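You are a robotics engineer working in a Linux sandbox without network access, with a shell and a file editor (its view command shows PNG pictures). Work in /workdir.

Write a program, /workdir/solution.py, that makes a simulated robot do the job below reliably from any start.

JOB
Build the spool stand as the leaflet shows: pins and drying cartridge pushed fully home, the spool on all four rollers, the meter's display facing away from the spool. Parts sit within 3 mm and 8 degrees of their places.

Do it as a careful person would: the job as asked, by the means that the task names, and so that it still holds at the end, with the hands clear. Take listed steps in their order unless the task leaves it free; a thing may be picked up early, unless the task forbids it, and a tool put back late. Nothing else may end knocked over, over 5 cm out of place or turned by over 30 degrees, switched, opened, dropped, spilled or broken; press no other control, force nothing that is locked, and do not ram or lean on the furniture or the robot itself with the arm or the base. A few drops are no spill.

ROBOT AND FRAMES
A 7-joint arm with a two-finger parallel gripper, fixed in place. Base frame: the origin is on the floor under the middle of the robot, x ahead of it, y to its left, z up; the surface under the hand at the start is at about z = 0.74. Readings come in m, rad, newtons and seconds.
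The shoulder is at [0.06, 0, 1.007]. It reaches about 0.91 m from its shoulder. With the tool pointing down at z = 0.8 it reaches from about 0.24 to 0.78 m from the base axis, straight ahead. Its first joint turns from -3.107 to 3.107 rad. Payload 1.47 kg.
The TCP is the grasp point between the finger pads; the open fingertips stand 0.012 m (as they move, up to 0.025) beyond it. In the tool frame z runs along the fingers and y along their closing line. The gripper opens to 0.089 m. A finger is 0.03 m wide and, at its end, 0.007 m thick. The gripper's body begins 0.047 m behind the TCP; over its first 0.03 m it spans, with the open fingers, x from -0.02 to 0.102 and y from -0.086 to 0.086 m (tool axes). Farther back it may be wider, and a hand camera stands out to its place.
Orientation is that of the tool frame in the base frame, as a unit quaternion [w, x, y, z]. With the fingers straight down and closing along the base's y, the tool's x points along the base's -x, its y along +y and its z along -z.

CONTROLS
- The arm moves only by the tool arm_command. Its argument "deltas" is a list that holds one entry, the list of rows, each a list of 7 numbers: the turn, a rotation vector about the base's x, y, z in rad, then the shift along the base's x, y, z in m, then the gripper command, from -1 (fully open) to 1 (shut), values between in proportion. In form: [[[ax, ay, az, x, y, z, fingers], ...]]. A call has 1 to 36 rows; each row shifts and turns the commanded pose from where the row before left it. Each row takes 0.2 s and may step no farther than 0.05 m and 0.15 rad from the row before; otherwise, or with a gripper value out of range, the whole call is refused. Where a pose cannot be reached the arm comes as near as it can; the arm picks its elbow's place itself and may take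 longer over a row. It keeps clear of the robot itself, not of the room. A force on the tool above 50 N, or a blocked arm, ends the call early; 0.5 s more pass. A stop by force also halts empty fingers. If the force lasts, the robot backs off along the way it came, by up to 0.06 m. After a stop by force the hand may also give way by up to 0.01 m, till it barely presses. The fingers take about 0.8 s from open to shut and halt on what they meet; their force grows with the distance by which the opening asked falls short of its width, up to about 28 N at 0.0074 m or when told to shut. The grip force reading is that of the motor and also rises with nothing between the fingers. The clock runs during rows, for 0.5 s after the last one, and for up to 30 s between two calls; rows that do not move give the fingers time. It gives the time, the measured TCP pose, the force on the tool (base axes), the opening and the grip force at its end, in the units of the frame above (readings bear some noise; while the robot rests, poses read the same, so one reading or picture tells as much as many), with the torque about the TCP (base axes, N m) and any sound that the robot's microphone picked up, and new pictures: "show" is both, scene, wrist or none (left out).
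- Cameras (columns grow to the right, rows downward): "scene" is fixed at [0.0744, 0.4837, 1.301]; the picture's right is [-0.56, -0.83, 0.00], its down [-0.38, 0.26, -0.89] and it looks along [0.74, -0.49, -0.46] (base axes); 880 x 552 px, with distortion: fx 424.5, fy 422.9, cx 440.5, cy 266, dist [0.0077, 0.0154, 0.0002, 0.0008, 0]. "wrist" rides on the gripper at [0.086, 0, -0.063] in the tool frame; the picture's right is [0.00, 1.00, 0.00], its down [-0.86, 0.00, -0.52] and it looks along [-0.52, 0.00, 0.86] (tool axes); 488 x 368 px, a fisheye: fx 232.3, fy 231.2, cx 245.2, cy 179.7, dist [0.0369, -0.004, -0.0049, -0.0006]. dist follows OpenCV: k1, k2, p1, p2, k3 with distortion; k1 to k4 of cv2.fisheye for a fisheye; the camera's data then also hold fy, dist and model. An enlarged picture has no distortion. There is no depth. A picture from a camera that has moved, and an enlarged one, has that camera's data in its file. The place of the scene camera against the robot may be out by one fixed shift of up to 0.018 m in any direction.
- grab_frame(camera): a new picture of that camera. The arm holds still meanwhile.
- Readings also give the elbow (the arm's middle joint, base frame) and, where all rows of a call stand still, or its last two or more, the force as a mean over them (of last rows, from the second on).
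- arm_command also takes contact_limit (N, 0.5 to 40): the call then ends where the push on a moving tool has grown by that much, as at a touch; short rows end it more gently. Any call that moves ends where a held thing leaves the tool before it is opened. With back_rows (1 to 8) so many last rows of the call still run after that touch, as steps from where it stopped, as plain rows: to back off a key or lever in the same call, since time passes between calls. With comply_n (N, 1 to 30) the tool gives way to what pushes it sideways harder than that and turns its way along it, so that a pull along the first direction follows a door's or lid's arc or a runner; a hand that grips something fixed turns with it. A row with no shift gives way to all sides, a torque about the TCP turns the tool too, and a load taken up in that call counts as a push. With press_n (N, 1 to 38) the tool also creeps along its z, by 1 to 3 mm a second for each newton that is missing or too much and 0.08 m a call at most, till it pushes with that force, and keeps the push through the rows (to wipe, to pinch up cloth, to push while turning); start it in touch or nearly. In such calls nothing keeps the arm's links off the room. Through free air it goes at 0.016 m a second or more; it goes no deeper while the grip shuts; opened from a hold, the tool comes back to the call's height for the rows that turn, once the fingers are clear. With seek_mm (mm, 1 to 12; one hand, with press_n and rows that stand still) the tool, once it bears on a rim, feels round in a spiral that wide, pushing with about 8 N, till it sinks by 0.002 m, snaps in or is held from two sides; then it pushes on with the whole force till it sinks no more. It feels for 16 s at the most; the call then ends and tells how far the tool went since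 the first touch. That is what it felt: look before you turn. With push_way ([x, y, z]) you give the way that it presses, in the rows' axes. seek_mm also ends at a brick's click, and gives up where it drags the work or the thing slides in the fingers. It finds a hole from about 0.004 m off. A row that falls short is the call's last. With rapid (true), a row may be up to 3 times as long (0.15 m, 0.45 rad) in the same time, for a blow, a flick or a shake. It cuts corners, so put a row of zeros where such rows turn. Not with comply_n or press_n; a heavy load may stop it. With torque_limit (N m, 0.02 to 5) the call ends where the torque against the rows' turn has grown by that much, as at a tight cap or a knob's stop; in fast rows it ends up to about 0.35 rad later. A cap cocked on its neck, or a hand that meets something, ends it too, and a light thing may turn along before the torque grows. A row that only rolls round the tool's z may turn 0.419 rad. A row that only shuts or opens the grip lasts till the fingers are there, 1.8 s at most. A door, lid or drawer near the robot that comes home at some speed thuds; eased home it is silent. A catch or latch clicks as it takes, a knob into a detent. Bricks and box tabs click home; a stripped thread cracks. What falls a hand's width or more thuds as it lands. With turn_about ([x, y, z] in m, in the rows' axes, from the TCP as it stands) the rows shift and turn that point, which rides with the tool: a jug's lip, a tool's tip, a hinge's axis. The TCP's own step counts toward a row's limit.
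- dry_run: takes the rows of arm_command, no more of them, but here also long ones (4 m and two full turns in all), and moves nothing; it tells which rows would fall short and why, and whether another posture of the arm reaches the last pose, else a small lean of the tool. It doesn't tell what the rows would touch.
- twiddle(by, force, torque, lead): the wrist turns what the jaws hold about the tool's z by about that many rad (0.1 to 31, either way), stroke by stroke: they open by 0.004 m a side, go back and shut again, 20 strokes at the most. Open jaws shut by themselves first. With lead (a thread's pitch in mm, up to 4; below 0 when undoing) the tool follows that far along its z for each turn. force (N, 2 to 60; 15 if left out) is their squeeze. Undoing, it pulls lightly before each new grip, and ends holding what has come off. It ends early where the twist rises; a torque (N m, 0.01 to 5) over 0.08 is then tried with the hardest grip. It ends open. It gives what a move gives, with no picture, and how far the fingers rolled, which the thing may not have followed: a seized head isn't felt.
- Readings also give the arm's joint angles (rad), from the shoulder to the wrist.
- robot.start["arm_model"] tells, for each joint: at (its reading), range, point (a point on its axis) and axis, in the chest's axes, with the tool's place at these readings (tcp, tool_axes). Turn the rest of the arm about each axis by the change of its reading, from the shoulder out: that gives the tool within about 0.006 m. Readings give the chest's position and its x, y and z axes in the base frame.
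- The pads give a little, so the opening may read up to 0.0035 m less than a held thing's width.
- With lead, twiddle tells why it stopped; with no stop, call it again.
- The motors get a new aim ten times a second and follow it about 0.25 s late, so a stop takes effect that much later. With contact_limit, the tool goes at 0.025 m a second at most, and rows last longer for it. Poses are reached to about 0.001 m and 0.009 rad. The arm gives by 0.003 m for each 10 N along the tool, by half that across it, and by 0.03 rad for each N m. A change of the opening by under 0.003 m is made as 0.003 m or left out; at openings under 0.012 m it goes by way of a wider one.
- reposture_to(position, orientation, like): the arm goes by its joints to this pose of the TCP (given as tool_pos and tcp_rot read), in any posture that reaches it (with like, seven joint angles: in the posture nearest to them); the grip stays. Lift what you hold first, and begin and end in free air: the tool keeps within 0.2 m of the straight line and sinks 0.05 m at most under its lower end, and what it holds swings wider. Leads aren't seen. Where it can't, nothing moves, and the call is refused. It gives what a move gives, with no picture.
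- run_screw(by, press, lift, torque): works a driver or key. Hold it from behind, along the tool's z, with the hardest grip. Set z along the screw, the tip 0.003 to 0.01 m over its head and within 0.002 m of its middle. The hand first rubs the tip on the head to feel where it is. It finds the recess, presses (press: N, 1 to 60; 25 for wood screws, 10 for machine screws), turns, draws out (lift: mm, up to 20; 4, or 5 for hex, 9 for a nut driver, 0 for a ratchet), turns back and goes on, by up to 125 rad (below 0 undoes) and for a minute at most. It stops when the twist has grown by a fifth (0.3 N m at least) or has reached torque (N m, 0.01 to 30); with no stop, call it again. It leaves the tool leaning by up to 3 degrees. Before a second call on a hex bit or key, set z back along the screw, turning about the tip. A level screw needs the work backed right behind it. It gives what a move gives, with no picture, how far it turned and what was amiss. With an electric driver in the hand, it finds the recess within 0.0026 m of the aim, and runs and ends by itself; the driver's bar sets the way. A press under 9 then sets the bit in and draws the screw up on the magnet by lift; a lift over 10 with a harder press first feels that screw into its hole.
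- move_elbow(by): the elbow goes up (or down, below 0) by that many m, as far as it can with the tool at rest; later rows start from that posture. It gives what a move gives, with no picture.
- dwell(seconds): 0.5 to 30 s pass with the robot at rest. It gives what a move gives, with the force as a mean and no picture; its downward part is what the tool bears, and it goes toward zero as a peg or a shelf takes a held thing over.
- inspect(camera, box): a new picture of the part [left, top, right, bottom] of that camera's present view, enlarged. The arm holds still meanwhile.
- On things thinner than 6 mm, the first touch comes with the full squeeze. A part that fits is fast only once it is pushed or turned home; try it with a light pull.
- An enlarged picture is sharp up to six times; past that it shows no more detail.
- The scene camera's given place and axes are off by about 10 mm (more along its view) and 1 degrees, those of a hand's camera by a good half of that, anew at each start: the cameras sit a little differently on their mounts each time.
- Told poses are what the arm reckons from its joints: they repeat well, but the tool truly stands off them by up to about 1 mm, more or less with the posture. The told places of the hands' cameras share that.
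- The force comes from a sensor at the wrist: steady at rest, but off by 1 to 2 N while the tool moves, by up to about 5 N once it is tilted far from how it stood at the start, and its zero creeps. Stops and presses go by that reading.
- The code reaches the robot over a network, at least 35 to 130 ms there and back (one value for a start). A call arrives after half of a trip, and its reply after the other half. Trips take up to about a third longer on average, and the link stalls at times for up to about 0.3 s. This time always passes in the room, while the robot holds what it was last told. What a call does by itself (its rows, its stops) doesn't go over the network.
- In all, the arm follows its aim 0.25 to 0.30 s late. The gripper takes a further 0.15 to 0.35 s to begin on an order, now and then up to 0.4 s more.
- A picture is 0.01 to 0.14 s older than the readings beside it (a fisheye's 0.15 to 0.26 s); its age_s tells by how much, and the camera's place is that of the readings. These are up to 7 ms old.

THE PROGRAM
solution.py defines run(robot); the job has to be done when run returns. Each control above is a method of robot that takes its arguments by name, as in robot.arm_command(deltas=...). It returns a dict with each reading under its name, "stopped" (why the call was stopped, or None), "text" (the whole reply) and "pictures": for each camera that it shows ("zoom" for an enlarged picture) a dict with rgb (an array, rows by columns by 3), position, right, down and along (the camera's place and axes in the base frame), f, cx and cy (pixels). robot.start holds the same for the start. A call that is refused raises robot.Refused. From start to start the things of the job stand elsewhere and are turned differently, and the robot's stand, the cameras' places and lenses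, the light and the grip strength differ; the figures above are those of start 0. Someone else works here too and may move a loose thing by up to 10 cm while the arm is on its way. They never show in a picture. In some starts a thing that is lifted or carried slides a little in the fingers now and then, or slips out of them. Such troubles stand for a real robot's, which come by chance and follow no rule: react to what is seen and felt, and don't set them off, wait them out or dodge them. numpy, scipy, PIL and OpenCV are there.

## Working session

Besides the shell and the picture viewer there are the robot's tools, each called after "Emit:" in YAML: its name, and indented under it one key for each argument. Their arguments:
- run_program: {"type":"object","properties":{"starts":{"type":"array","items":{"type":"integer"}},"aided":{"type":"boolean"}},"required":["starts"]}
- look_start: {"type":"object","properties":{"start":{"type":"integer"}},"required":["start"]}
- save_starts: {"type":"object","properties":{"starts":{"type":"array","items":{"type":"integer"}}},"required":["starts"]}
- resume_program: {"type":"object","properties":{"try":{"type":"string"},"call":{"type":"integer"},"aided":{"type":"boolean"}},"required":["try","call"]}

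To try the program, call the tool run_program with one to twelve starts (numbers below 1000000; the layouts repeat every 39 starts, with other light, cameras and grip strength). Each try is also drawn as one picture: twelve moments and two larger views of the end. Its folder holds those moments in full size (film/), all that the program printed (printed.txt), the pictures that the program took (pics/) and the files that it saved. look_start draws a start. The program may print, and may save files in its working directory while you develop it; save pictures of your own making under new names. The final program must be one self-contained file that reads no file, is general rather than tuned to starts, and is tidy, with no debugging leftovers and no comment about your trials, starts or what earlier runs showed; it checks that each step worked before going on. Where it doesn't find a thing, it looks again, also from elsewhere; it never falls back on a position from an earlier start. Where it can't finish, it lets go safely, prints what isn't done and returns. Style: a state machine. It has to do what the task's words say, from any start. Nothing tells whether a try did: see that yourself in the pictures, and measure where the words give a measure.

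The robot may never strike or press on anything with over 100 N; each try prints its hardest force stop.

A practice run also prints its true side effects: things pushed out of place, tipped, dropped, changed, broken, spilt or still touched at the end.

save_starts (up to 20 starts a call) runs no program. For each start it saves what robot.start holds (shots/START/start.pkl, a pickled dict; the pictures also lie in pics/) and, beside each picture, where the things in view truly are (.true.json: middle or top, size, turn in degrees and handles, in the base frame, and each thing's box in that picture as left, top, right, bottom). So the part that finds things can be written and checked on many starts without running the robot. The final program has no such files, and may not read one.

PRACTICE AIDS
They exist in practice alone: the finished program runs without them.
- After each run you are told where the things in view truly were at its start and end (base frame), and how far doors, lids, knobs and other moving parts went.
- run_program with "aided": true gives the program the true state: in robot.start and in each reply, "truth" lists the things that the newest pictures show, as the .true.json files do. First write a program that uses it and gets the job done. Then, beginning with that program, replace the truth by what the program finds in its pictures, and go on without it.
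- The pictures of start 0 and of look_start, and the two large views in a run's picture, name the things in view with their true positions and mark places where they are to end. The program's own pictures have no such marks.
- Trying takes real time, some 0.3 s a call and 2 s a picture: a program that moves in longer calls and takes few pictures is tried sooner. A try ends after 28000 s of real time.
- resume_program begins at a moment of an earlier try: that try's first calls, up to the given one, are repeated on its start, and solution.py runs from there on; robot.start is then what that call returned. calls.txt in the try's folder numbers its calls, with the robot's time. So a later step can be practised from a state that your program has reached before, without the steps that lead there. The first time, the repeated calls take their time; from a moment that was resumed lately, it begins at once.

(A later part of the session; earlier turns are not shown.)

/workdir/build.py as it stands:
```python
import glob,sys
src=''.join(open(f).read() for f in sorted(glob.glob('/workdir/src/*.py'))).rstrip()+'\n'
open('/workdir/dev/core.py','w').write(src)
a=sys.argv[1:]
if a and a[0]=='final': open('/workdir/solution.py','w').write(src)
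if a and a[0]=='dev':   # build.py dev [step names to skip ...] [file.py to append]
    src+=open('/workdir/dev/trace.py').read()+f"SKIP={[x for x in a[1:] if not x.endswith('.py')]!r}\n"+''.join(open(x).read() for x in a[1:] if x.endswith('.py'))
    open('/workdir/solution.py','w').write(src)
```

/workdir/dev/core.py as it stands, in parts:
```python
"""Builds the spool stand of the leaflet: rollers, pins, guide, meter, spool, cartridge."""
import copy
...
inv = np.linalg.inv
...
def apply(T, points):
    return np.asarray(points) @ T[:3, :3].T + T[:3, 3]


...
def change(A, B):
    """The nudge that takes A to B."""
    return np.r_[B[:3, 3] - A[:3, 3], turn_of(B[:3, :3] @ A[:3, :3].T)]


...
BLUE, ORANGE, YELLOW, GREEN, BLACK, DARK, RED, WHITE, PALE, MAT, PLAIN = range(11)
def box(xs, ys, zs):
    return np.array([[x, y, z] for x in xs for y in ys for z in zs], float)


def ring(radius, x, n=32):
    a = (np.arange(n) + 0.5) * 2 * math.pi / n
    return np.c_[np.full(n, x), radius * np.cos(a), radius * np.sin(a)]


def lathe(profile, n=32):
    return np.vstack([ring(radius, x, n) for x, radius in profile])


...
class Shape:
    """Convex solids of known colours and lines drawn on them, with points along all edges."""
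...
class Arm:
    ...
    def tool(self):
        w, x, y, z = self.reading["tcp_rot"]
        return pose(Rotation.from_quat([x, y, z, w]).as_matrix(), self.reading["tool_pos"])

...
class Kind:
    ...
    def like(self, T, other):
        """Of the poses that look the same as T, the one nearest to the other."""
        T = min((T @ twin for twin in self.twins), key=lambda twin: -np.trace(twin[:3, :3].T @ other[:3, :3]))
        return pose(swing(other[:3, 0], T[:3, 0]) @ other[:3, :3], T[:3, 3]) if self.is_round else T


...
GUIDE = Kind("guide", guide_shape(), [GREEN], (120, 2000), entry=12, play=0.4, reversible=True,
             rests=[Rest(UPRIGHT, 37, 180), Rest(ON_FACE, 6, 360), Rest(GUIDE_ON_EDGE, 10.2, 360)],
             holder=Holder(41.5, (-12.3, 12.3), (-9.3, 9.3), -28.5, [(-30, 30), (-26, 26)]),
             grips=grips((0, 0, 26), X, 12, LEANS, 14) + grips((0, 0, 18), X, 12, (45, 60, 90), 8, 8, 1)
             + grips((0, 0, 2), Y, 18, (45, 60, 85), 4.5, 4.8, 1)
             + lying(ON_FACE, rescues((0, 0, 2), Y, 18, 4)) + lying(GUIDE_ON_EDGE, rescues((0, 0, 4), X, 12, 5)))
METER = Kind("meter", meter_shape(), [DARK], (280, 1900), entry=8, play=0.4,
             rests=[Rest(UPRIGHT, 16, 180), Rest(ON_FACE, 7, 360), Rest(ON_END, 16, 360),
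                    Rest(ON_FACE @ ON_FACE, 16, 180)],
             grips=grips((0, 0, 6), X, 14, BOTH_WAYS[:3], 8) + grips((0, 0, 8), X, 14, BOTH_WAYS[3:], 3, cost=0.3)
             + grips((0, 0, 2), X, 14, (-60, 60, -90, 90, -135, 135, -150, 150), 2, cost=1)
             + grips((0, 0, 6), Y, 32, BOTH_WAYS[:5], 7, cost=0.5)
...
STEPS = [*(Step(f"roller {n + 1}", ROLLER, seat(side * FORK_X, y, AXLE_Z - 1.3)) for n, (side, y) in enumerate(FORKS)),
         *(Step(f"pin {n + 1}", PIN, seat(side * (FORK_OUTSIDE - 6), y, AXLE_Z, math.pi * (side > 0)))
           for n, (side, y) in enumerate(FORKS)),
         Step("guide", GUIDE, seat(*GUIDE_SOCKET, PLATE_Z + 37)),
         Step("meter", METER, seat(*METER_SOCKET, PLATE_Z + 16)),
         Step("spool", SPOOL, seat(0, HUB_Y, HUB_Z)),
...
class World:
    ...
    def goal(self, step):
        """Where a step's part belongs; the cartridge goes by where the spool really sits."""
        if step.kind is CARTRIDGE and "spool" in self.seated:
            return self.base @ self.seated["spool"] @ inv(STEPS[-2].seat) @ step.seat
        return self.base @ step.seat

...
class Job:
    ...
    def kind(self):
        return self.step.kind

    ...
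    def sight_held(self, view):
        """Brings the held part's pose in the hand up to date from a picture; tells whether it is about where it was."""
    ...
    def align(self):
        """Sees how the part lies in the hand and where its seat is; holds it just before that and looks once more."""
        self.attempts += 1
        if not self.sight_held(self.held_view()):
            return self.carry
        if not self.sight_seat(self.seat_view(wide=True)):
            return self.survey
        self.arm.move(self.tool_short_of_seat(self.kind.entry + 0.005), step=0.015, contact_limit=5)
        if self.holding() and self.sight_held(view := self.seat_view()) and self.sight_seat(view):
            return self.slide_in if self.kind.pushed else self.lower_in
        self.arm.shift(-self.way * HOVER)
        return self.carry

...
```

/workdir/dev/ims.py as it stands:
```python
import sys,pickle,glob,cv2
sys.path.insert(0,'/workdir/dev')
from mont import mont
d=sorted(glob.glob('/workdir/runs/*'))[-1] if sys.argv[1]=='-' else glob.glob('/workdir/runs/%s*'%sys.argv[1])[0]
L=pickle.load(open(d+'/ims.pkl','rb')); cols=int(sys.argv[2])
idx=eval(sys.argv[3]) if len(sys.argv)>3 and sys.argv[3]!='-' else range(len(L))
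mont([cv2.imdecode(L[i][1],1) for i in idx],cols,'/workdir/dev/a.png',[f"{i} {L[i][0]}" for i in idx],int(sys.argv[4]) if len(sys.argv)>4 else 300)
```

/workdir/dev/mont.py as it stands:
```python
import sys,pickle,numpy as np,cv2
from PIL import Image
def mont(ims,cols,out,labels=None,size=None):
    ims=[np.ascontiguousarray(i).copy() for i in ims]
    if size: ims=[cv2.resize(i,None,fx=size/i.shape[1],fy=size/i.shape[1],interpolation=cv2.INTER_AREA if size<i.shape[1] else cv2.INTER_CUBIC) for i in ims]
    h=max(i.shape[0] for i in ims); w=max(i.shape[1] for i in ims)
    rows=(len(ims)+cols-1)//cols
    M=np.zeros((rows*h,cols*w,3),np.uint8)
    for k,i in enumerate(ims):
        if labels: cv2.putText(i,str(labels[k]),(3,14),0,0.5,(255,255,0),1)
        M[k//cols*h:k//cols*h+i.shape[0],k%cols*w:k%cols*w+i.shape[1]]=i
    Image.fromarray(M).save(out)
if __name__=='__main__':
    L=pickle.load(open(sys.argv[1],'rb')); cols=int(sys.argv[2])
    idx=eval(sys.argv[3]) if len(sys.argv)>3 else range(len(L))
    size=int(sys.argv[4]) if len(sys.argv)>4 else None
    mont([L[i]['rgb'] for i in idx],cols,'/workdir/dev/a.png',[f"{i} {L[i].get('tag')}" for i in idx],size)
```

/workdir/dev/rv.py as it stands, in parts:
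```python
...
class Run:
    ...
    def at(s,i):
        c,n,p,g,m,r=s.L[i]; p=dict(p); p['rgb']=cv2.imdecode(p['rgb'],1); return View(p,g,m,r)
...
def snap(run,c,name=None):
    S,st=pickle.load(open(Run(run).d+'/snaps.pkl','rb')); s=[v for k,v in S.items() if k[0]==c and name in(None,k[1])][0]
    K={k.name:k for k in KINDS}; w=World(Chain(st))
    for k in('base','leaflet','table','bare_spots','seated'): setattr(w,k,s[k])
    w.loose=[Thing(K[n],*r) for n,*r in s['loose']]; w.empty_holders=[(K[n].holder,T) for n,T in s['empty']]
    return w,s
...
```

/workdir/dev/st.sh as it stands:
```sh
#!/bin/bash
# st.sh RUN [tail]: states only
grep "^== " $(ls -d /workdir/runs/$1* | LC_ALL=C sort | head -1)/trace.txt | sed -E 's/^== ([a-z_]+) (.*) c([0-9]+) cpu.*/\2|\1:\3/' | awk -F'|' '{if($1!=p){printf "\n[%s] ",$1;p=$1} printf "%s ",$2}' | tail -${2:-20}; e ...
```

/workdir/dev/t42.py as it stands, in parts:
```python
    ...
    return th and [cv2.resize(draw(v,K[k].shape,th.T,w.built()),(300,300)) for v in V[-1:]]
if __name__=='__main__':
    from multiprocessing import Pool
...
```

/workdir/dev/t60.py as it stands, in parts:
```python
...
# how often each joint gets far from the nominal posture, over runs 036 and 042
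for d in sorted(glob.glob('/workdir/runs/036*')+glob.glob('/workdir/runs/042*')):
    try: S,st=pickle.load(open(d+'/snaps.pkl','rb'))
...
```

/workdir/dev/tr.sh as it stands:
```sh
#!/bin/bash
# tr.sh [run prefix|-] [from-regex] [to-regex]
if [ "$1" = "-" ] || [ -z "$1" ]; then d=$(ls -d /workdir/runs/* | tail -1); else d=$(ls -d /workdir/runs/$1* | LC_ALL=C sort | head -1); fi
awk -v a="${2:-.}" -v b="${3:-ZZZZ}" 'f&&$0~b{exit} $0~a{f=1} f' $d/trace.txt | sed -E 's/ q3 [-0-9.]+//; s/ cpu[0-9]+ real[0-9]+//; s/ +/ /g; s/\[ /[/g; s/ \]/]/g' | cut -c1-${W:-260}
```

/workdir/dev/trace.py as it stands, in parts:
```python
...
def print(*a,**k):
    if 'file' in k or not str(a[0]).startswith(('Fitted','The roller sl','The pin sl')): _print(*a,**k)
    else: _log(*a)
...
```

```bash
cd /workdir; cat > dev/t62.py <<'E'
"""offline sight_held: replay lift + align pictures with variants, compare with the pose implied by the seat"""
from rv import *
import os,re
def cases(runs):
    for d in runs:
        name=os.path.basename(d); R=Run(name); S,st=pickle.load(open(d+'/snaps.pkl','rb')); keys=list(S)
        for i,k in enumerate(keys):
            if k[1]=='lift' and [x[1] for x in keys[i+1:i+3]]==['carry','align'] and keys[i+3][1] in('lower_in','slide_in'):
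                ok=keys[i+4][1]=='release'
                ids=[j for j,e in enumerate(R.L) if k[0]<e[0]<=keys[i+3][0]]
                if len(ids)!=4: continue
                step=next(s for s in STEPS if s.name==S[k]['step']); w,_=snap(name,keys[i+2][0],'align'); truth=None
                if ok:
                    w2,s2=snap(name,keys[i+4][0],'release'); v=R.at(ids[-1]+1) if not step.kind.pushed else None
                    if v is not None: truth=inv(v.tool)@step.kind.like(w2.goal(step),v.tool@S[k]['held'])
                yield name,step,w,S[k]['held'],[R.at(j) for j in(ids[0],ids[1],ids[3])],truth,ok
class J(Job):
    def __init__(s,w,step,held): s.world,s.step,s.held=w,step,held
TIP={'guide':(0,0,-.037),'meter':(0,0,-.016),'pin':(.019,0,0),'cartridge':(.03,0,0),'roller':(0,0,0),'spool':(0,0,0)}
def evaluate(cls,runs,kinds,verbose=False):
    out={}
    for name,step,w,held,views,truth,ok in cases(runs):
        if step.kind.name not in kinds: continue
        j=cls(w,step,held.copy())
        for v in views: j.sight_held(v)
        tip=np.array(TIP[step.kind.name]); R=views[-1].tool[:3,:3]
        a=(apply(j.held,tip)-apply(held,tip))*1e3; b=None if truth is None else (apply(j.held,tip)-apply(truth,tip))*1e3
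        c=None if truth is None else (apply(held,tip)-apply(truth,tip))*1e3
        out.setdefault(step.kind.name,[]).append((name,a,b,c,np.degrees(change(held,j.held)[3:])))
        if verbose: print(name[-8:],step.name,ok,'moved',a.round(1),out[step.kind.name][-1][-1].round(1),'err',None if b is None else b.round(1),'err as grasped',None if c is None else c.round(1))
    for k,L in out.items():
        B=np.array([x[2] for x in L if x[2] is not None]); A=np.array([x[1] for x in L])
        print(k,len(L),'moved mean',A.mean(0),'sd',A.std(0),*(('| err mean',B.mean(0),'sd',B.std(0)) if len(B) else ()))
    return out
RUNS=sorted(glob.glob('/workdir/runs/036*')+glob.glob('/workdir/runs/042*'))
if __name__=='__main__': evaluate(J,RUNS,sys.argv[1:],True)
E
cd dev; python3 ../build.py; (python3 t62.py guide cartridge > o1.txt 2>&1 &  python3 t62.py meter > o2.txt 2>&1; wait); cat o1.txt o2.txt
```

```text
start123 guide True moved [-0.4  0.3  0.3] [-0.1  0.1  0.2] err [0.6 0.1 0.6] err as grasped [ 1.  -0.2  0.2]
start123 cartridge True moved [-1.4 -0.1  0.7] [0.1 0.7 0.3] err None err as grasped None
start140 guide True moved [-0.3  0.3  0. ] [-0.4  0.3 -0. ] err [0.1 0.3 0.3] err as grasped [0.3 0.1 0.3]
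start140 cartridge True moved [0.1 0.3 0.3] [-0.1  0.2 -0.4] err None err as grasped None
start141 guide True moved [-1.   0.3  0.4] [ 0.8 -0.4 -0.2] err [-0.4  0.5  0.7] err as grasped [0.6 0.2 0.2]
start141 cartridge True moved [-0.2  0.2  3.8] [0.1 3.2 0.3] err None err as grasped None
start142 guide True moved [-0.6 -0.   0.9] [-1.1 -0.7 -0.2] err [-0.7  0.3  0.8] err as grasped [-0.1  0.4 -0.1]
start142 cartridge True moved [-0.8  0.3  0.4] [-0.3  0.2 -1.1] err None err as grasped None
start143 guide True moved [-0.2  0.5  0.1] [-0.7  0.   0.3] err [0.  0.2 0.3] err as grasped [ 0.2 -0.3  0.2]
start143 cartridge True moved [-0.2  0.1  0.3] [-0.1 -0.2 -0.3] err None err as grasped None
start146 guide True moved [-0.1  0.4 -0.1] [-0.6 -0.1  0. ] err [-0.9  0.2  0.9] err as grasped [-0.8 -0.2  0.9]
start146 cartridge True moved [-1.3  0.1  1.6] [-0.1  0.9 -0.3] err None err as grasped None
start147 guide True moved [-0.2 -0.2 -0.5] [-0.   0.3 -0.2] err [0.8 0.  0.3] err as grasped [1.  0.2 0.8]
start147 cartridge True moved [-0.5  1.1 -0.3] [-0.5 -0.3 -1.7] err None err as grasped None
start148 guide True moved [-0.3  0.7  0. ] [-0.9  0.   0.5] err [ 0.5 -0.4  0.3] err as grasped [ 0.8 -1.1  0.3]
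start148 cartridge True moved [-0.7 -0.1  0.8] [-0.   0.6 -0. ] err None err as grasped None
start151 guide True moved [-0.3  0.3  0.4] [-0.2 -0.6  0.4] err [-1.   0.4  0.9] err as grasped [-0.7  0.1  0.5]
start151 cartridge True moved [ 0.1 -0.1  0.6] [0.  0.5 0.2] err None err as grasped None
start152 guide True moved [-1.6 -0.7 -0.1] [ 0.6 -0.5  0. ] err [-0.9 -0.2  0.6] err as grasped [0.7 0.5 0.8]
start152 cartridge True moved [-1.   0.2  1.6] [-0.1  1.4 -0.4] err None err as grasped None
start155 guide True moved [-0.7 -0.1  0.7] [-0.2 -0.5 -0.3] err [-0.1 -0.6  0.8] err as grasped [ 0.6 -0.5  0.1]
start146 guide True moved [-0.4  0.4  0.6] [-0.5 -0.3  0.1] err [-0.5  1.4  1.6] err as grasped [-0.1  1.   1. ]
start146 cartridge False moved [-2.8  0.4 -1.7] [-0.2 -3.9 -0.7] err None err as grasped None
start155 guide True moved [-1.1 -0.6  0.7] [ 0.5 -0.2 -0.6] err [-0.9  0.3  1.1] err as grasped [0.1 0.9 0.4]
start155 cartridge True moved [-0.1 -0.2  0.7] [0.  0.1 0. ] err None err as grasped None
start259 guide True moved [0.2 0.2 0.3] [0.8 0.1 0.3] err [0.5 0.  0.4] err as grasped [ 0.3 -0.2  0.2]
start259 cartridge True moved [-0.8 -0.1  0.1] [ 0.2 -0.2  0.8] err None err as grasped None
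start313 guide True moved [-0.2 -0.7 -0.5] [ 1.   0.2 -0. ] err [0.4 0.2 0.4] err as grasped [0.6 0.9 0.9]
start313 cartridge True moved [-0.1 -0.5 -0.6] [ 0.2 -0.   0.7] err None err as grasped None
start314 guide True moved [-0.2 -0.5  0.6] [ 0.5  0.1 -0.1] err [-0.   0.4  0.7] err as grasped [0.2 0.9 0.2]
start314 cartridge True moved [-0.8  0.1  1.6] [-0.   0.6 -0.2] err None err as grasped None
start316 guide False moved [-1.3 -0.6  0.5] [ 0.8 -0.4 -0.3] err None err as grasped None
start316 cartridge True moved [ 0.3 -0.3  1.4] [0.1 0.3 0.4] err None err as grasped None
start319 guide True moved [-0.4 -0.4  0.7] [ 0.4 -0.4 -0.1] err [-1.3  0.6  0.6] err as grasped [-1.  1. -0.]
start319 cartridge True moved [ 0.3 -0.  -0.2] [-0.  -0.1 -0. ] err None err as grasped None
start321 guide True moved [-0.3  0.6 -0.4] [-1.3  0.1 -0.1] err [ 0.8 -0.2  0.2] err as grasped [ 1.1 -0.8  0.6]
start321 cartridge True moved [-0.3  0.2 -0.2] [-0.2 -0.1 -0.7] err None err as grasped None
start324 guide False moved [-0.2 -0.7  0.1] [1.4 0.  0.1] err None err as grasped None
start324 cartridge True moved [ 1.  -0.3  5.4] [0.2 4.8 0.9] err None err as grasped None
start327 guide False moved [-1.8 -0.8  1.7] [ 1.2 -0.3  0.6] err None err as grasped None
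start327 guide True moved [-0.9 -0.8  0.5] [ 1.2 -0.8 -0.1] err [-0.6  0.   0.6] err as grasped [0.3 0.9 0.1]
start327 cartridge True moved [0.1 0.2 0.8] [ 0.  -0.2  0. ] err None err as grasped None
start344 guide False moved [-1.3  0.6  1.6] [-1.4 -0.2 -0. ] err None err as grasped None
start344 cartridge True moved [-0.1 -0.2  4.5] [-0.1  2.9 -0.4] err None err as grasped None
guide 23 moved mean [-0.59 -0.08  0.38] sd [0.51 0.5  0.55] | err mean [-0.19  0.19  0.66] sd [0.65 0.42 0.33]
cartridge 21 moved mean [-0.43  0.06  1.03] sd [0.77 0.33 1.65]
start123 meter True moved [-1.2  0.2  0.2] [ 0.  -1.1  0.2] err [-1.2 -0.3  0.7] err as grasped [ 0.1 -0.5  0.5]
start140 meter True moved [-1.2 -0.1  0.5] [ 0.2 -0.5 -0.1] err [-1.2 -0.1  0.5] err as grasped [ 0.  0. -0.]
start141 meter False moved [-0.8  0.5  0.7] [ 0.3 -0.5  0.4] err None err as grasped None
start142 meter True moved [-1.6 -0.8  1.1] [-0.7 -0.1 -0.5] err [-0.8  0.2  0.6] err as grasped [ 0.8  1.  -0.5]
start143 meter True moved [-1.4 -0.1  0.6] [-0.6 -0.4 -0.2] err [-0.9 -0.2  0.6] err as grasped [ 0.5 -0.1  0. ]
start146 meter True moved [-0.9 -0.2  0.1] [-0.1 -0.5 -0. ] err [-0.8  0.1  0.1] err as grasped [ 0.1  0.2 -0. ]
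start147 meter True moved [-1.5 -0.2  0.4] [-0.8 -0.7 -0.1] err [-1.   0.2  0.8] err as grasped [0.6 0.4 0.4]
start148 meter True moved [-0.3 -0.1  0.1] [-0.1 -1.  -0.3] err [-0.6 -0.4  0.5] err as grasped [-0.3 -0.3  0.4]
start151 meter True moved [-0.8  0.1  0.1] [-0.1 -0.3  0.3] err [-1.1  0.2  0.4] err as grasped [-0.3  0.   0.3]
start152 meter True moved [-0.6 -0.1  0.1] [-0.1 -0.8 -0.1] err [-0.8  0.2  0.3] err as grasped [-0.3  0.3  0.1]
start155 meter True moved [-1.8 -0.2  1.5] [-0.5 -0.4 -0.1] err [-0.8  0.1  0.7] err as grasped [ 1.   0.2 -0.8]
start146 meter True moved [-1.5 -0.1  1.7] [-0.  -0.5 -0.1] err [-1.   0.1  0.4] err as grasped [ 0.4  0.3 -1.3]
start155 meter True moved [ 0.1 -0.2  0.7] [-0.  -0.4 -0.2] err [-0.6  0.1  0.5] err as grasped [-0.7  0.3 -0.2]
start259 meter True moved [-1.5  0.8  0.8] [ 0.3 -0.9  0.7] err [-0.8 -0.1  0.6] err as grasped [ 0.6 -0.9 -0.2]
start313 meter True moved [-1.2  0.   0.5] [ 0.2 -0.5  0. ] err [-0.7  0.2  0.4] err as grasped [ 0.5  0.2 -0.1]
start314 meter True moved [-0.3 -0.   0.6] [ 0.2 -0.8 -0.1] err [-0.6  0.2  0.5] err as grasped [-0.3  0.3 -0.2]
start316 meter True moved [0.1 0.  0.5] [-0.1 -0.3  0. ] err [-0.4 -0.3  0.7] err as grasped [-0.5 -0.4  0.2]
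start319 meter True moved [-2.2  0.  -1.1] [-0.2 -4.3 -0. ] err [-0.4 -3.4 -0.6] err as grasped [ 1.8 -3.4  0.6]
start321 meter True moved [-0.8 -0.5  2.5] [-0.9 -0.6 -0.2] err [-0.9  0.2  0.4] err as grasped [-0.1  0.7 -2.1]
start324 meter True moved [-1.2  0.6  0.1] [ 0.5 -0.7  0.4] err [-1.  -0.3  0.7] err as grasped [ 0.2 -0.9  0.6]
start327 meter True moved [-0.7  0.3  0.8] [ 0.1 -0.8 -0.4] err [-0.7  0.1  0.5] err as grasped [ 0.1 -0.1 -0.3]
start344 meter True moved [-1.1 -0.6  1. ] [-0.8 -0.3 -0.3] err [-1.  -0.3  1. ] err as grasped [0.1 0.3 0. ]
meter 22 moved mean [-1.01 -0.03  0.63] sd [0.58 0.35 0.69] | err mean [-0.82 -0.17  0.49] sd [0.22 0.75 0.31]
```

```bash
cd /workdir; cat src/b_shapes.py
```

```text
# ---------------------------------------------------------------- shapes (drawn in mm)

BLUE, ORANGE, YELLOW, GREEN, BLACK, DARK, RED, WHITE, PALE, MAT, PLAIN = range(11)


def box(xs, ys, zs):
    return np.array([[x, y, z] for x in xs for y in ys for z in zs], float)


def ring(radius, x, n=32):
    a = (np.arange(n) + 0.5) * 2 * math.pi / n
    return np.c_[np.full(n, x), radius * np.cos(a), radius * np.sin(a)]


def lathe(profile, n=32):
    return np.vstack([ring(radius, x, n) for x, radius in profile])


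def rounded(width, length, radius, z, n=4):
    return np.array([[sx * (width / 2 - radius) + radius * math.cos(a),
                      sy * (length / 2 - radius) + radius * math.sin(a), z]
                     for k, (sx, sy) in enumerate([(1, 1), (-1, 1), (-1, -1), (1, -1)])
                     for a in np.linspace(k, k + 1, n + 1) * math.pi / 2])


def rectangle(a, b, z):
    return np.array([[-a, -b, z], [a, -b, z], [a, b, z], [-a, b, z]], float)


class Shape:
    """Convex solids of known colours and lines drawn on them, with points along all edges."""

    def __init__(self, solids, lines=(), step=1.5):
        self.tones, self.planes, self.corners = [], [], []
        edges = []
        for tone, points in solids:
            hull = ConvexHull(points)
            normals = hull.equations[:, :3]
            self.tones.append(tone)
            self.planes.append(np.unique(np.round(hull.equations, 5), axis=0) * [1, 1, 1, MM])
            self.corners.append(points[hull.vertices] * MM)
            for i, neighbours in enumerate(hull.neighbors):
                for k, j in enumerate(neighbours):
                    bend = normals[i] @ normals[j]
                    if j > i and bend < 0.99999:
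                        a, b = points[np.delete(hull.simplices[i], k)]
                        edges.append((a, b, normals[i], normals[j], bend < 0.85, tone))
        for points, normal in lines:
            edges += [(a, b, normal, normal, True, PLAIN) for a, b in zip(points, np.roll(points, -1, 0))]
        a, b, side0, side1, sharp, tone = map(np.array, zip(*edges))
        length = norm(b - a, axis=1)
        count = np.maximum(1, np.round(length / step)).astype(int)
        e = np.repeat(np.arange(len(count)), count)
        share = (np.concatenate([np.arange(n) for n in count]) + 0.5) / count[e]
        self.points = (a[e] + (b - a)[e] * share[:, None]) * MM
        self.along = ((b - a) / length[:, None])[e]
        self.side0, self.side1, self.sharp, self.tone = side0[e], side1[e], sharp[e], tone[e]
        self.length = (length / count)[e] * MM
        self.hull = np.vstack(self.corners)
        self.middle = (self.hull.min(0) + self.hull.max(0)) / 2
        self.radius = norm(self.hull - self.middle, axis=1).max()
        self.sparse = self.points[np.unique(np.round(self.points / (2.5 * step * MM)), axis=0, return_index=True)[1]]
        centres = [c.mean(0) for c in self.corners]
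        self.balls = [(m, norm(c - m, axis=1).max()) for c, m in zip(self.corners, centres)]

    def crosses(self, points, eye, start=0.0, grow=-1e-4, tone=None):
        """Which of the lines from the points to the eye pass through a solid."""
        ray = eye - points
        hit = np.zeros(len(points), bool)
        for planes, own, (centre, radius) in zip(self.planes, self.tones, self.balls):
            if tone is not None and own != tone:
                continue
            close = norm(np.cross(centre - points, ray), axis=1) < (radius + 2 * abs(grow)) * norm(ray, axis=1)
            i = np.flatnonzero(close & ~hit)
            rate = ray[i] @ planes[:, :3].T
            rate[rate == 0] = 1e-12
            t = (grow - points[i] @ planes[:, :3].T - planes[:, 3]) / rate
            hit[i] = np.where(rate < 0, t, start).max(1, initial=start) < np.where(rate > 0, t, 1).min(1, initial=1)
        return hit

    def gaps(self, points, cap):
        """How far each point lies outside the solids, up to cap; below zero inside."""
        gap = np.full(len(points), cap)
        for planes, (centre, radius) in zip(self.planes, self.balls):
            i = np.flatnonzero(norm(points - centre, axis=1) < radius + cap)
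            if len(i):
                gap[i] = np.minimum(gap[i], (points[i] @ planes[:, :3].T + planes[:, 3]).max(1))
        return gap


FORK_ROWS = (-15, 65)
FORK_X, FORK_OUTSIDE, AXLE_Z = 20.5, 33, 43.5
PLATE_Z = 11.5
GUIDE_SOCKET, METER_SOCKET = (-30, -77), (28, -77)


def base_shape():
    plate = [rounded(118, 198, 11, PLATE_Z), rounded(120, 200, 12, PLATE_Z - 1), rounded(120, 200, 12, 3.5)]
    solids, lines = [np.vstack(plate)], []
    for y in FORK_ROWS:
        for s in (-1, 1):
            solids.append(box((s * 13.9, s * 27.1), (y - 10.5, y + 10.5), (PLATE_Z, 30.8)))
            for a, b in ((9, 13.9), (27.1, FORK_OUTSIDE)):
                eye = [(s * a, 7.9), (s * (a + 0.6), 8.5), (s * (b - 0.6), 8.5), (s * b, 7.9)]
                solids.append(lathe(eye, 24) + [0, y, AXLE_Z])
                solids.append(np.vstack([box((s * a, s * b), (y - 11, y + 11), (PLATE_Z,)),
                                         box((s * a, s * b), (y - 6.5, y + 6.5), (38,))]))
                lines += [(ring(4.8, s * x, 16) + [0, y, AXLE_Z], X * s * way) for x, way in ((a, -1), (b, 1))]
    for (x, y), a, b, z in ((METER_SOCKET, 15.3, 8.3, 19.5), (GUIDE_SOCKET, 12.3, 9.3, 23.5)):
        solids.append(box((x - a, x + a), (y - b, y + b), (PLATE_Z, z)))
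        lines.append((rectangle(a - 2.05, b - 2.05, z) + [x, y, 0], Z))
    return Shape([(BLUE, s) for s in solids], lines)


def roller_shape():
    solids = [lathe([(s * 6, 15), (s * 4.8, 15), (s * 3, 12.5)]) for s in (-1, 1)]
    solids.append(lathe([(-3.5, 12.5), (3.5, 12.5)]))
    lines = [(ring(radius, s * 6), X * s) for s in (-1, 1) for radius in (11, 6)]
    return Shape([(ORANGE, s) for s in solids], lines, 1)


def pin_shape():
    return Shape([(YELLOW, lathe([(-19, 7), (-18, 8), (-6.5, 8), (-6, 7.5)])),
                  (PLAIN, lathe([(-7, 3.95), (17, 3.95), (19, 1.95)]))], step=1)


def guide_shape():
    eye = lathe([(-5.5, 10.5), (-5, 11), (5, 11), (5.5, 10.5)])[:, [1, 0, 2]] + [0, 0, 26]
    lines = [(ring(4, s * 5.5, 16)[:, [1, 0, 2]] + [0, 0, 26], Y * s) for s in (-1, 1)]
    return Shape([(GREEN, box((-9, 9), (-6, 6), (-37, 20))), (GREEN, eye)], lines)


def meter_shape():
    body = np.vstack([box((-16, 16), (-5, 5), (-6, 14)), box((-14, 14), (-7, 7), (-6, 14)),
                      box((-14, 14), (-5, 5), (-8, 16))])
    tab, display = box((-12, 12), (-5, 5), (-16, -7)), box((-12, 12), (-7.35, -6), (-2, 12))
    return Shape([(BLACK, body), (BLACK, tab), (PLAIN, display)], step=1)


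def spool_shape():
    flanges = [(BLACK, lathe([(s * 21.8, 70), (s * 19.6, 70)], 48)) for s in (-1, 1)]
    lines = [(ring(26.2, s * 21.8), X * s) for s in (-1, 1)]
    return Shape(flanges + [(RED, lathe([(-20.5, 60), (20.5, 60)], 48))], lines, 3)


def cartridge_shape():
    solids = [lathe([(-29.4, 11), (-28.4, 12), (-12.5, 12)]), lathe([(-13.5, 29), (-10.5, 29)]),
              lathe([(-11.5, 25), (26.5, 25), (29.5, 22)])]
    return Shape([(WHITE, s) for s in solids], [(ring(12.2, -13.5), -X)])


def tip_depth(opening):
    """How far the fingertips stand beyond the TCP: they swing on 55 mm links."""
    return math.sqrt(0.055 ** 2 - (opening / 2 - 0.00894) ** 2) - 0.02974


def finger_solids(opening):
    y, z = opening / 2 / MM, tip_depth(opening) / MM
    solids = []
    for s in (-1, 1):
        for half, inner, outer, end in ((15, 0, 2.2, -0.5), (16, 2, 6.5, 0.4)):
            outline = rounded(2 * half, 39, 3, 0, 3)[:, [0, 2, 1]] + [0, 0, z + end - 19.5]
            solids.append(np.vstack([outline + [0, s * (y + d), 0] for d in (inner, outer)]))
        solids.append(np.vstack([box((-8, 8), (s * (y + 6), s * (y + 12.5)), (z - 39, z - 11)),
                                 box((-4, 4), (s * (y + 6), s * (y + 12.5)), (z - 6,))]))
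    return solids


def body_solids(opening):
    y, z = opening / 2 / MM, tip_depth(opening) / MM
    solids = [np.vstack([box((-21, 21), (-46, 46), (-47,)), box((-24, 24), (-52, 52), (-53,)),
                         box((-38, 38), (-52, 52), (-150,))])]
    for s in (-1, 1):
        solids.append(np.vstack([box((-15, 15), (s * (y + 3), s * (y + 18)), (z - 35, z - 48)),
                                 box((-15, 15), (s * (y / 2 + 10), s * (y + 42)), (z - 62,))]))
        solids.append(box((-8, 8), (s * 30, s * (y / 1.6 + 59)), (z - 60, z - 100)))
    return solids


def wrist_solids():
    camera = np.vstack([box((68,), (-22, 22), (-70,)), box((102,), (-22, 22), (-50,)),
                        box((90,), (-22, 22), (-108,)), box((124,), (-22, 22), (-88,))])
    stalk = np.vstack([box((20,), (-12, 12), (-105, -145)), box((95,), (-12, 12), (-75, -110))])
    wrist = lathe([(-150, 52), (-190, 125), (-300, 125)], 12)[:, [1, 2, 0]]
    return [camera, stalk, box((-58, -20), (-28, 28), (-82, -130)), wrist]


Hand = namedtuple("Hand", "seen fingers bulk")


@functools.lru_cache(None)
def hand_shapes(millimetres):
    """The hand at an opening: what its camera sees of it, its fingers, and all that lies behind them."""
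    fingers, body = finger_solids(millimetres * MM), body_solids(millimetres * MM)
    return Hand(*(Shape([(BLACK, solid) for solid in solids], step=step)
                  for solids, step in ((fingers + body, 5), (fingers, 1.2), (body + wrist_solids(), 4))))


def leaflet_shape():
    """The room that the leaflet takes up behind the middle of its lower edge."""
    return Shape([(WHITE, np.vstack([box((-235, 235), (-8, 200), (0,)), box((-235, 235), (140, 200), (270,))]))], step=6)


BASE = base_shape()
LEAFLET = leaflet_shape()
```

```bash
cd /workdir/dev; cat > t63.py <<'E'
from t62 import *
import core
def meter(e):
    body = np.vstack([box((-16+e, 16-e), (-5+e, 5-e), (-6+e, 14-e)), box((-14+e, 14-e), (-7+e, 7-e), (-6+e, 14-e)), box((-14+e, 14-e), (-5+e, 5-e), (-8+e, 16-e))])
    tab, display = box((-12+e, 12-e), (-5+e, 5-e), (-16+e, -7)), box((-12, 12), (-7.35+e, -6), (-2, 12))
    return Shape([(BLACK, body), (BLACK, tab), (PLAIN, display)], step=1)
def guide(e):
    eye = lathe([(-5.5+e, 10.5-e), (-5+e, 11-e), (5-e, 11-e), (5.5-e, 10.5-e)])[:, [1, 0, 2]] + [0, 0, 26]
    lines = [(ring(4, s * (5.5-e), 16)[:, [1, 0, 2]] + [0, 0, 26], Y * s) for s in (-1, 1)]
    return Shape([(GREEN, box((-9+e, 9-e), (-6+e, 6-e), (-37+e, 20))), (GREEN, eye)], lines)
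k=sys.argv[1]
for e in map(float,sys.argv[2:]):
    if k=='meter': METER.shape=meter(e)
    else: GUIDE.shape=guide(e)
    print(e,end=' '); evaluate(J,RUNS,[k])
E
(python3 t63.py meter .1 .2 .3 > o1.txt 2>&1 &  python3 t63.py guide .1 .2 .3 > o2.txt 2>&1; wait); cat o1.txt o2.txt
```

```text
0.1 meter 22 moved mean [-0.5  -0.05  0.09] sd [0.75 0.36 0.57] | err mean [-0.31 -0.19 -0.05] sd [0.33 0.76 0.14]
0.2 meter 22 moved mean [ 0.22 -0.08 -0.47] sd [0.39 0.35 0.55] | err mean [ 0.41 -0.22 -0.6 ] sd [0.4  0.76 0.25]
0.3 meter 22 moved mean [ 0.93 -0.08 -1.17] sd [0.49 0.3  0.53] | err mean [ 1.12 -0.21 -1.3 ] sd [0.46 0.73 0.25]
0.1 guide 23 moved mean [-0.15 -0.08 -0.26] sd [0.42 0.5  0.55] | err mean [0.22 0.18 0.04] sd [0.55 0.43 0.41]
0.2 guide 23 moved mean [ 0.25 -0.06 -1.22] sd [0.8  0.5  0.83] | err mean [ 0.62  0.19 -0.93] sd [0.93 0.41 0.73]
0.3 guide 23 moved mean [ 0.98 -0.08 -2.86] sd [0.66 0.47 0.96] | err mean [ 1.34  0.17 -2.66] sd [0.37 0.45 0.73]
```

```bash
cd /workdir; dev/st.sh 042_start144 60 | cut -c1-700; W=150 dev/tr.sh 042_start144 "== reach pin 1" "== set_down" | head -90
```

```text
[None] locate:0 calibrate:5 survey:20 choose:60 
[roller 1] draw_base:60 choose:60 reach:60 grasp:64 lift:66 carry:68 align:69 lower_in:73 release:76 check:78 choose:79 
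[roller 2] reach:79 grasp:83 lift:85 carry:87 align:88 lower_in:92 release:97 check:99 choose:100 
[roller 3] reach:100 grasp:104 lift:106 carry:108 align:109 survey:111 survey:148 survey:179 carry:209 align:210 carry:211 align:212 lower_in:216 release:222 check:224 choose:225 
[roller 4] draw_base:225 choose:225 reach:225 grasp:229 lift:231 carry:233 align:234 lower_in:238 release:241 check:243 choose:244 
[pin 1] reach:244 grasp:248 lift:250 carry:252 align:254 survey:256 carry:267 align:269 carry:274 align:275 carry:280 align:281 carry:286 set_down:286 survey:290 survey:307 survey:347 choose:378 draw_base:378 choose:378 reach:378 grasp:382 lift:384 carry:386 align:388 slide_in:392 release:401 check:403 press_home:404 check:411 choose:412 
[pin 2] reach:412 grasp:416 lift:418 carry:420 align:421 slide_in:425 release:434 check:436 press_home:437 check:444 choose:445 
[pin 3] reach:445 grasp:449 lift:451 carry:453 align:455 survey:457 carry:468 align:470 survey:472 carry:481 align:483 survey:485 carry:497 align:499 survey:501 carry:509 set_down:509 survey:514 survey:555 survey:602 choose:635 draw_base:635 choose:635 reach:635 grasp:639 lift:641 carry:643 align:645 survey:647 carry:660 align:662 survey:664 carry:676 align:678 survey:680 give_up:680 park:686 report:687 
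== reach pin 1 c244
 c245 t826 1 [475.2 428.6 845.4] e [0.7 0.3 0.2] 5 F [-0.7, 0.2, -0.3] w27.6/0 q7 -0.5 
 c246 t830 14 [165.1 624.6 895.3] e [0.4 -0. 0.1] 2 F [-0.3, 0.1, 0.0] w27.6/0 q7 -0.4 
 c247 t834 3 [165.4 624.8 828.6] e [0.7 0.2 -0.1] 2 F [-0.3, 0.0, -0.1] w27.6/0 q7 -0.3 
 #114 refit pin [171.6 601.4 763.3] [-0. 0. -74.] d [0.3 -0.1 -0.2 0.1 0. 75.4] m1.39 s0.99 c0.89 seen1.00 = 1.43
== grasp pin 1 c248
 c249 t837 5 [165.4 624.3 778.3] e [0.4 -0.2 -0.2] 7 F [-0.5, 0.3, -0.1] w27.6/0 q7 -0.3 
 c250 t838 1 [165.2 624.3 778.4] e [0.2 -0.2 -0.1] 7 F [-0.4, 0.2, -0.1] w15.5/18 q7 -0.3 
== lift pin 1 c250 held [-24. -0. 15.3] [-180. 0. -180.]
 c251 t839 4 [165.8 624.8 798.4] e [0.8 0.3 -0.1] 7 F [-0.5, 0.5, -0.6] w15.5/17 q7 -0.3 
 #115 sight_held pin [172.3 601.5 783.2] [-0.1 0.2 -74.4] d [0. -0.2 0.1 0.6 0.2 -0.8] m0.91 s0.94 c0.49 seen0.83 = 1.19
== carry pin 1 c252 held [-24.2 -0. 15.1] [-180. -0. -180.]
 c253 t846 29 [429.6 555.2 808.2] e [0.6 -0. -0.6] 5 F [-0.3, 0.6, -0.4] w15.5/17 q7 -0.3 
 c254 t847 2 [429.5 555.2 798.2] e [0.5 -0. -0.3] 5 F [-0.4, 0.2, -0.2] w15.5/17 q7 -0.3 
== align pin 1 c254 held [-24.2 -0. 15.1] [-180. -0. -180.]
 #116 sight_held pin [422.6 531.9 783.1] [-0. 0.7 -106.6] d [-0.1 -0.1 0.2 6.1 -1.8 -0.9] m1.11 s0.92 c0.48 seen0.84 = 1.16
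 #117 sight_base base [417.5 466.6 739.7] [0. -0. -106.7] d [-0.7 0.2 -0.3 -0.2 -0. -1.9] m0.92 s0.63 c0.41 seen0.40 = 0.84
== survey pin 1 c256 held [-24.3 -0. 15.] [180. -0.4 -179.9]
 c257 t852 19 [110.3 464. 1094.1] e [1. -0.8 0.3] 4 F [-0.6, 2.3, 0.3] w15.5/18 q7 -0.0 
 c259 t855 9 [319.7 355.2 1093.5] e [0.9 -0.2 -0.3] 5 F [-0.5, 1.9, -0.1] w15.5/18 q7 0.0 
 c261 t857 9 [451.3 158.7 1093.8] e [1.1 -0.4 -0.] 7 F [-0.4, 1.1, -0.4] w15.5/17 q7 0.1 
 #118 find_base base [415.5 467.7 740.4] [0. -0. -106.6] d [24.5 -2.2 0.4 -0.1 -0.2 24.7] m1.01 s0.59 c0.88 seen1.00 = 1.03
 leaflet [530. 600. 740.] [0. 0. -44.]
 c263 t864 12 [392.5 344.8 1093.9] e [0.5 0.3 0.1] 6 F [-0.5, 0.3, -0.5] w15.5/18 q7 0.1 
 c264 t872 6 [392.7 344.5 899.4] e [0.7 -0. 0.1] 9 F [-0.2, 0.5, -0.2] w15.5/17 q7 0.1 
 #122 identify meter [362.4 313.9 756.] [0. -0. 40.3] d [-0. 0. -0. 0. 0. 75.2] m0.96 s0.84 c1.00 seen1.00 = 1.34
 settled True stored False others [(1.32, 16), (1.27, 16), (1.27, 16), (1.24, 16)]
 c266 t879 11 [349.8 355.4 899.6] e [0.4 0.1 0.3] 7 F [-0.5, 0.4, -0.3] w15.5/17 q7 -1.0 
 #123 identify meter [362.3 313.9 755.5] [-0. 0. 40.2] d [-0.1 -0.2 -0.3 -0. -0. 73.] m0.99 s0.80 c0.98 seen1.00 = 1.29
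 settled True stored False others [(1.27, 15), (1.14, 15), (1.05, 16), (1.04, 17)]
 display True -1.0 0.48513296153540636 1.0 [362.3 313.9 755.5] [0. -0. -139.8]
== carry pin 1 c267 held [-24.3 -0. 15.] [180. -0.4 -179.9]
 c268 t891 22 [429.3 555.5 808.5] e [0.2 0.1 -0.] 5 F [-0.7, 0.1, -0.4] w15.5/18 q7 -0.2 
 c269 t892 2 [429.4 555.2 797.8] e [0.3 -0.2 -0.4] 5 F [-0.4, 0.2, -0.4] w15.5/17 q7 -0.2 
== align pin 1 c269 held [-24.3 -0. 15.] [180. -0.4 -179.9]
 #125 sight_held pin [422.3 532.1 781.5] [0. 0.2 -106.5] d [-0.2 0.2 -1.4 -1.1 0.3 2.1] m0.74 s0.74 c0.44 seen0.90 = 0.96
 #126 sight_held pin [422. 529.9 780.2] [0. -1.9 -106.3] d [-0.3 -1.5 -3.6 -3.6 1. 5.3] m0.84 s0.88 c0.54 seen0.85 = 1.14
 #127 sight_base base [418. 466.4 739.7] [0. -0. -106.5] d [-0.3 0. -0.3 -0.3 -0.4 -33.] m0.75 s0.69 c0.41 seen0.41 = 0.89
 c272 t894 2 [427.7 550.2 801.9] e [0.7 0.2 0.2] 8 F [-0.4, 0.3, -0.4] w15.5/18 q7 -0.2 
 #128 sight_held pin [420.4 525.6 783.2] [0.2 0.3 -106.7] d [0. -0. -0. 0.1 -0. 0.2] m0.83 s0.67 c0.52 seen0.85 = 0.94
 #129 sight_held pin [420.4 525.6 782.2] [0.2 5. -106.7] d [-0.4 -1.4 0.7 11.4 -3.4 0.4] m0.95 s0.80 c0.52 seen0.85 = 1.07
 #130 sight_base base [417.8 466.5 739.8] [0. 0. -106.6] d [-0.2 0.1 -0.2 0. -0.1 -1.6] m0.56 s0.62 c0.38 seen0.28 = 0.81
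 c274 t896 2 [431.2 561. 802.] e [0.8 -0.5 0.3] 8 F [-0.2, 0.3, -0.5] w15.5/17 q7 -0.2 
== carry pin 1 c274 held [-26.4 0.1 18.7] [180. -2.9 179.8]
 c275 t898 4 [430.5 557.8 800.5] e [1. -0.5 -0.] 6 F [-0.2, 0.0, -0.4] w15.5/17 q7 -0.2 
== align pin 1 c275 held [-26.4 0.1 18.7] [180. -2.9 179.8]
 #131 sight_held pin [422.6 531.7 783.1] [-0.2 0.2 -106.7] d [0. 0. 0. 0.7 -0.2 1.] m0.96 s0.88 c0.54 seen0.85 = 1.16
 #132 sight_base base [417.8 466.5 739.8] [0. -0. -106.7] d [-0.2 0.1 -0.2 -0.2 -0.1 -3.4] m0.91 s0.71 c0.40 seen0.43 = 0.91
 c278 t899 2 [428.1 551.6 800.8] e [0.5 -0. 0.2] 5 F [-0.4, 0.2, -0.4] w15.5/17 q7 -0.2 
 #133 sight_held pin [420.2 525.5 783.3] [-0.1 0.3 -106.6] d [-0. 0. -0.1 0. -0. 0.4] m0.88 s0.79 c0.53 seen0.85 = 1.05
 #134 sight_held pin [420.5 526.8 782.6] [-0.1 8.4 -106.9] d [-0.1 0.1 1.1 68.8 -20.5 -4.7] m0.98 s0.89 c0.50 seen0.83 = 1.14
 c280 t900 2 [431.9 563.3 800.9] e [0.9 0.2 0.3] 5 F [-0.4, -0.1, -0.6] w15.5/18 q7 -0.2 
== carry pin 1 c280 held [-25.1 -0. 19.4] [180. -11. 180.]
 c281 t902 5 [428.7 560.4 797.6] e [1.2 0.4 0.3] 6 F [-0.3, -0.4, -0.7] w15.5/18 q7 -0.1 
== align pin 1 c281 held [-25.1 -0. 19.4] [180. -11. 180.]
 #135 sight_held pin [423. 532.7 783.5] [10.2 0.3 -106.8] d [0. 0. 0. 0.1 -0. -0.9] m1.01 s0.93 c0.54 seen0.83 = 1.20
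 #136 sight_base base [417.8 466.3 739.7] [-0. -0. -106.7] d [0. -0.3 -0.3 -0.3 0.2 -0.5] m1.05 s0.70 c0.44 seen0.45 = 0.92
 c284 t904 2 [426.7 553.6 797.] e [1.1 0.6 -0.2] 6 F [-0.2, -0.4, -0.7] w15.5/18 q7 -0.1 
 #137 sight_held pin [420.9 525.9 782.8] [10.2 0.3 -106.9] d [-0. 0. -0. 0.3 -0.1 -0.2] m0.85 s0.87 c0.47 seen0.83 = 1.10
 #138 sight_base base [416.7 467.2 740.] [-0. -0. -106.8] d [-1.1 0.9 -0. -0. 0. -1.6] m0.57 s0.60 c0.28 seen0.27 = 0.74
 c286 t905 2 [430.3 564.4 796.9] e [1.3 -0.1 -0.3] 7 F [-0.1, -0.4, -0.6] w15.5/18 q7 -0.1 
== carry pin 1 c286 held [-25. -0. 19.4] [180. -11. -180.]
```

```bash
cd /workdir; python3 dev/ims.py 042_start144 4 "[114,116,117,127,129,134,138,118]" 400 && echo ok
```

```text
ok
```

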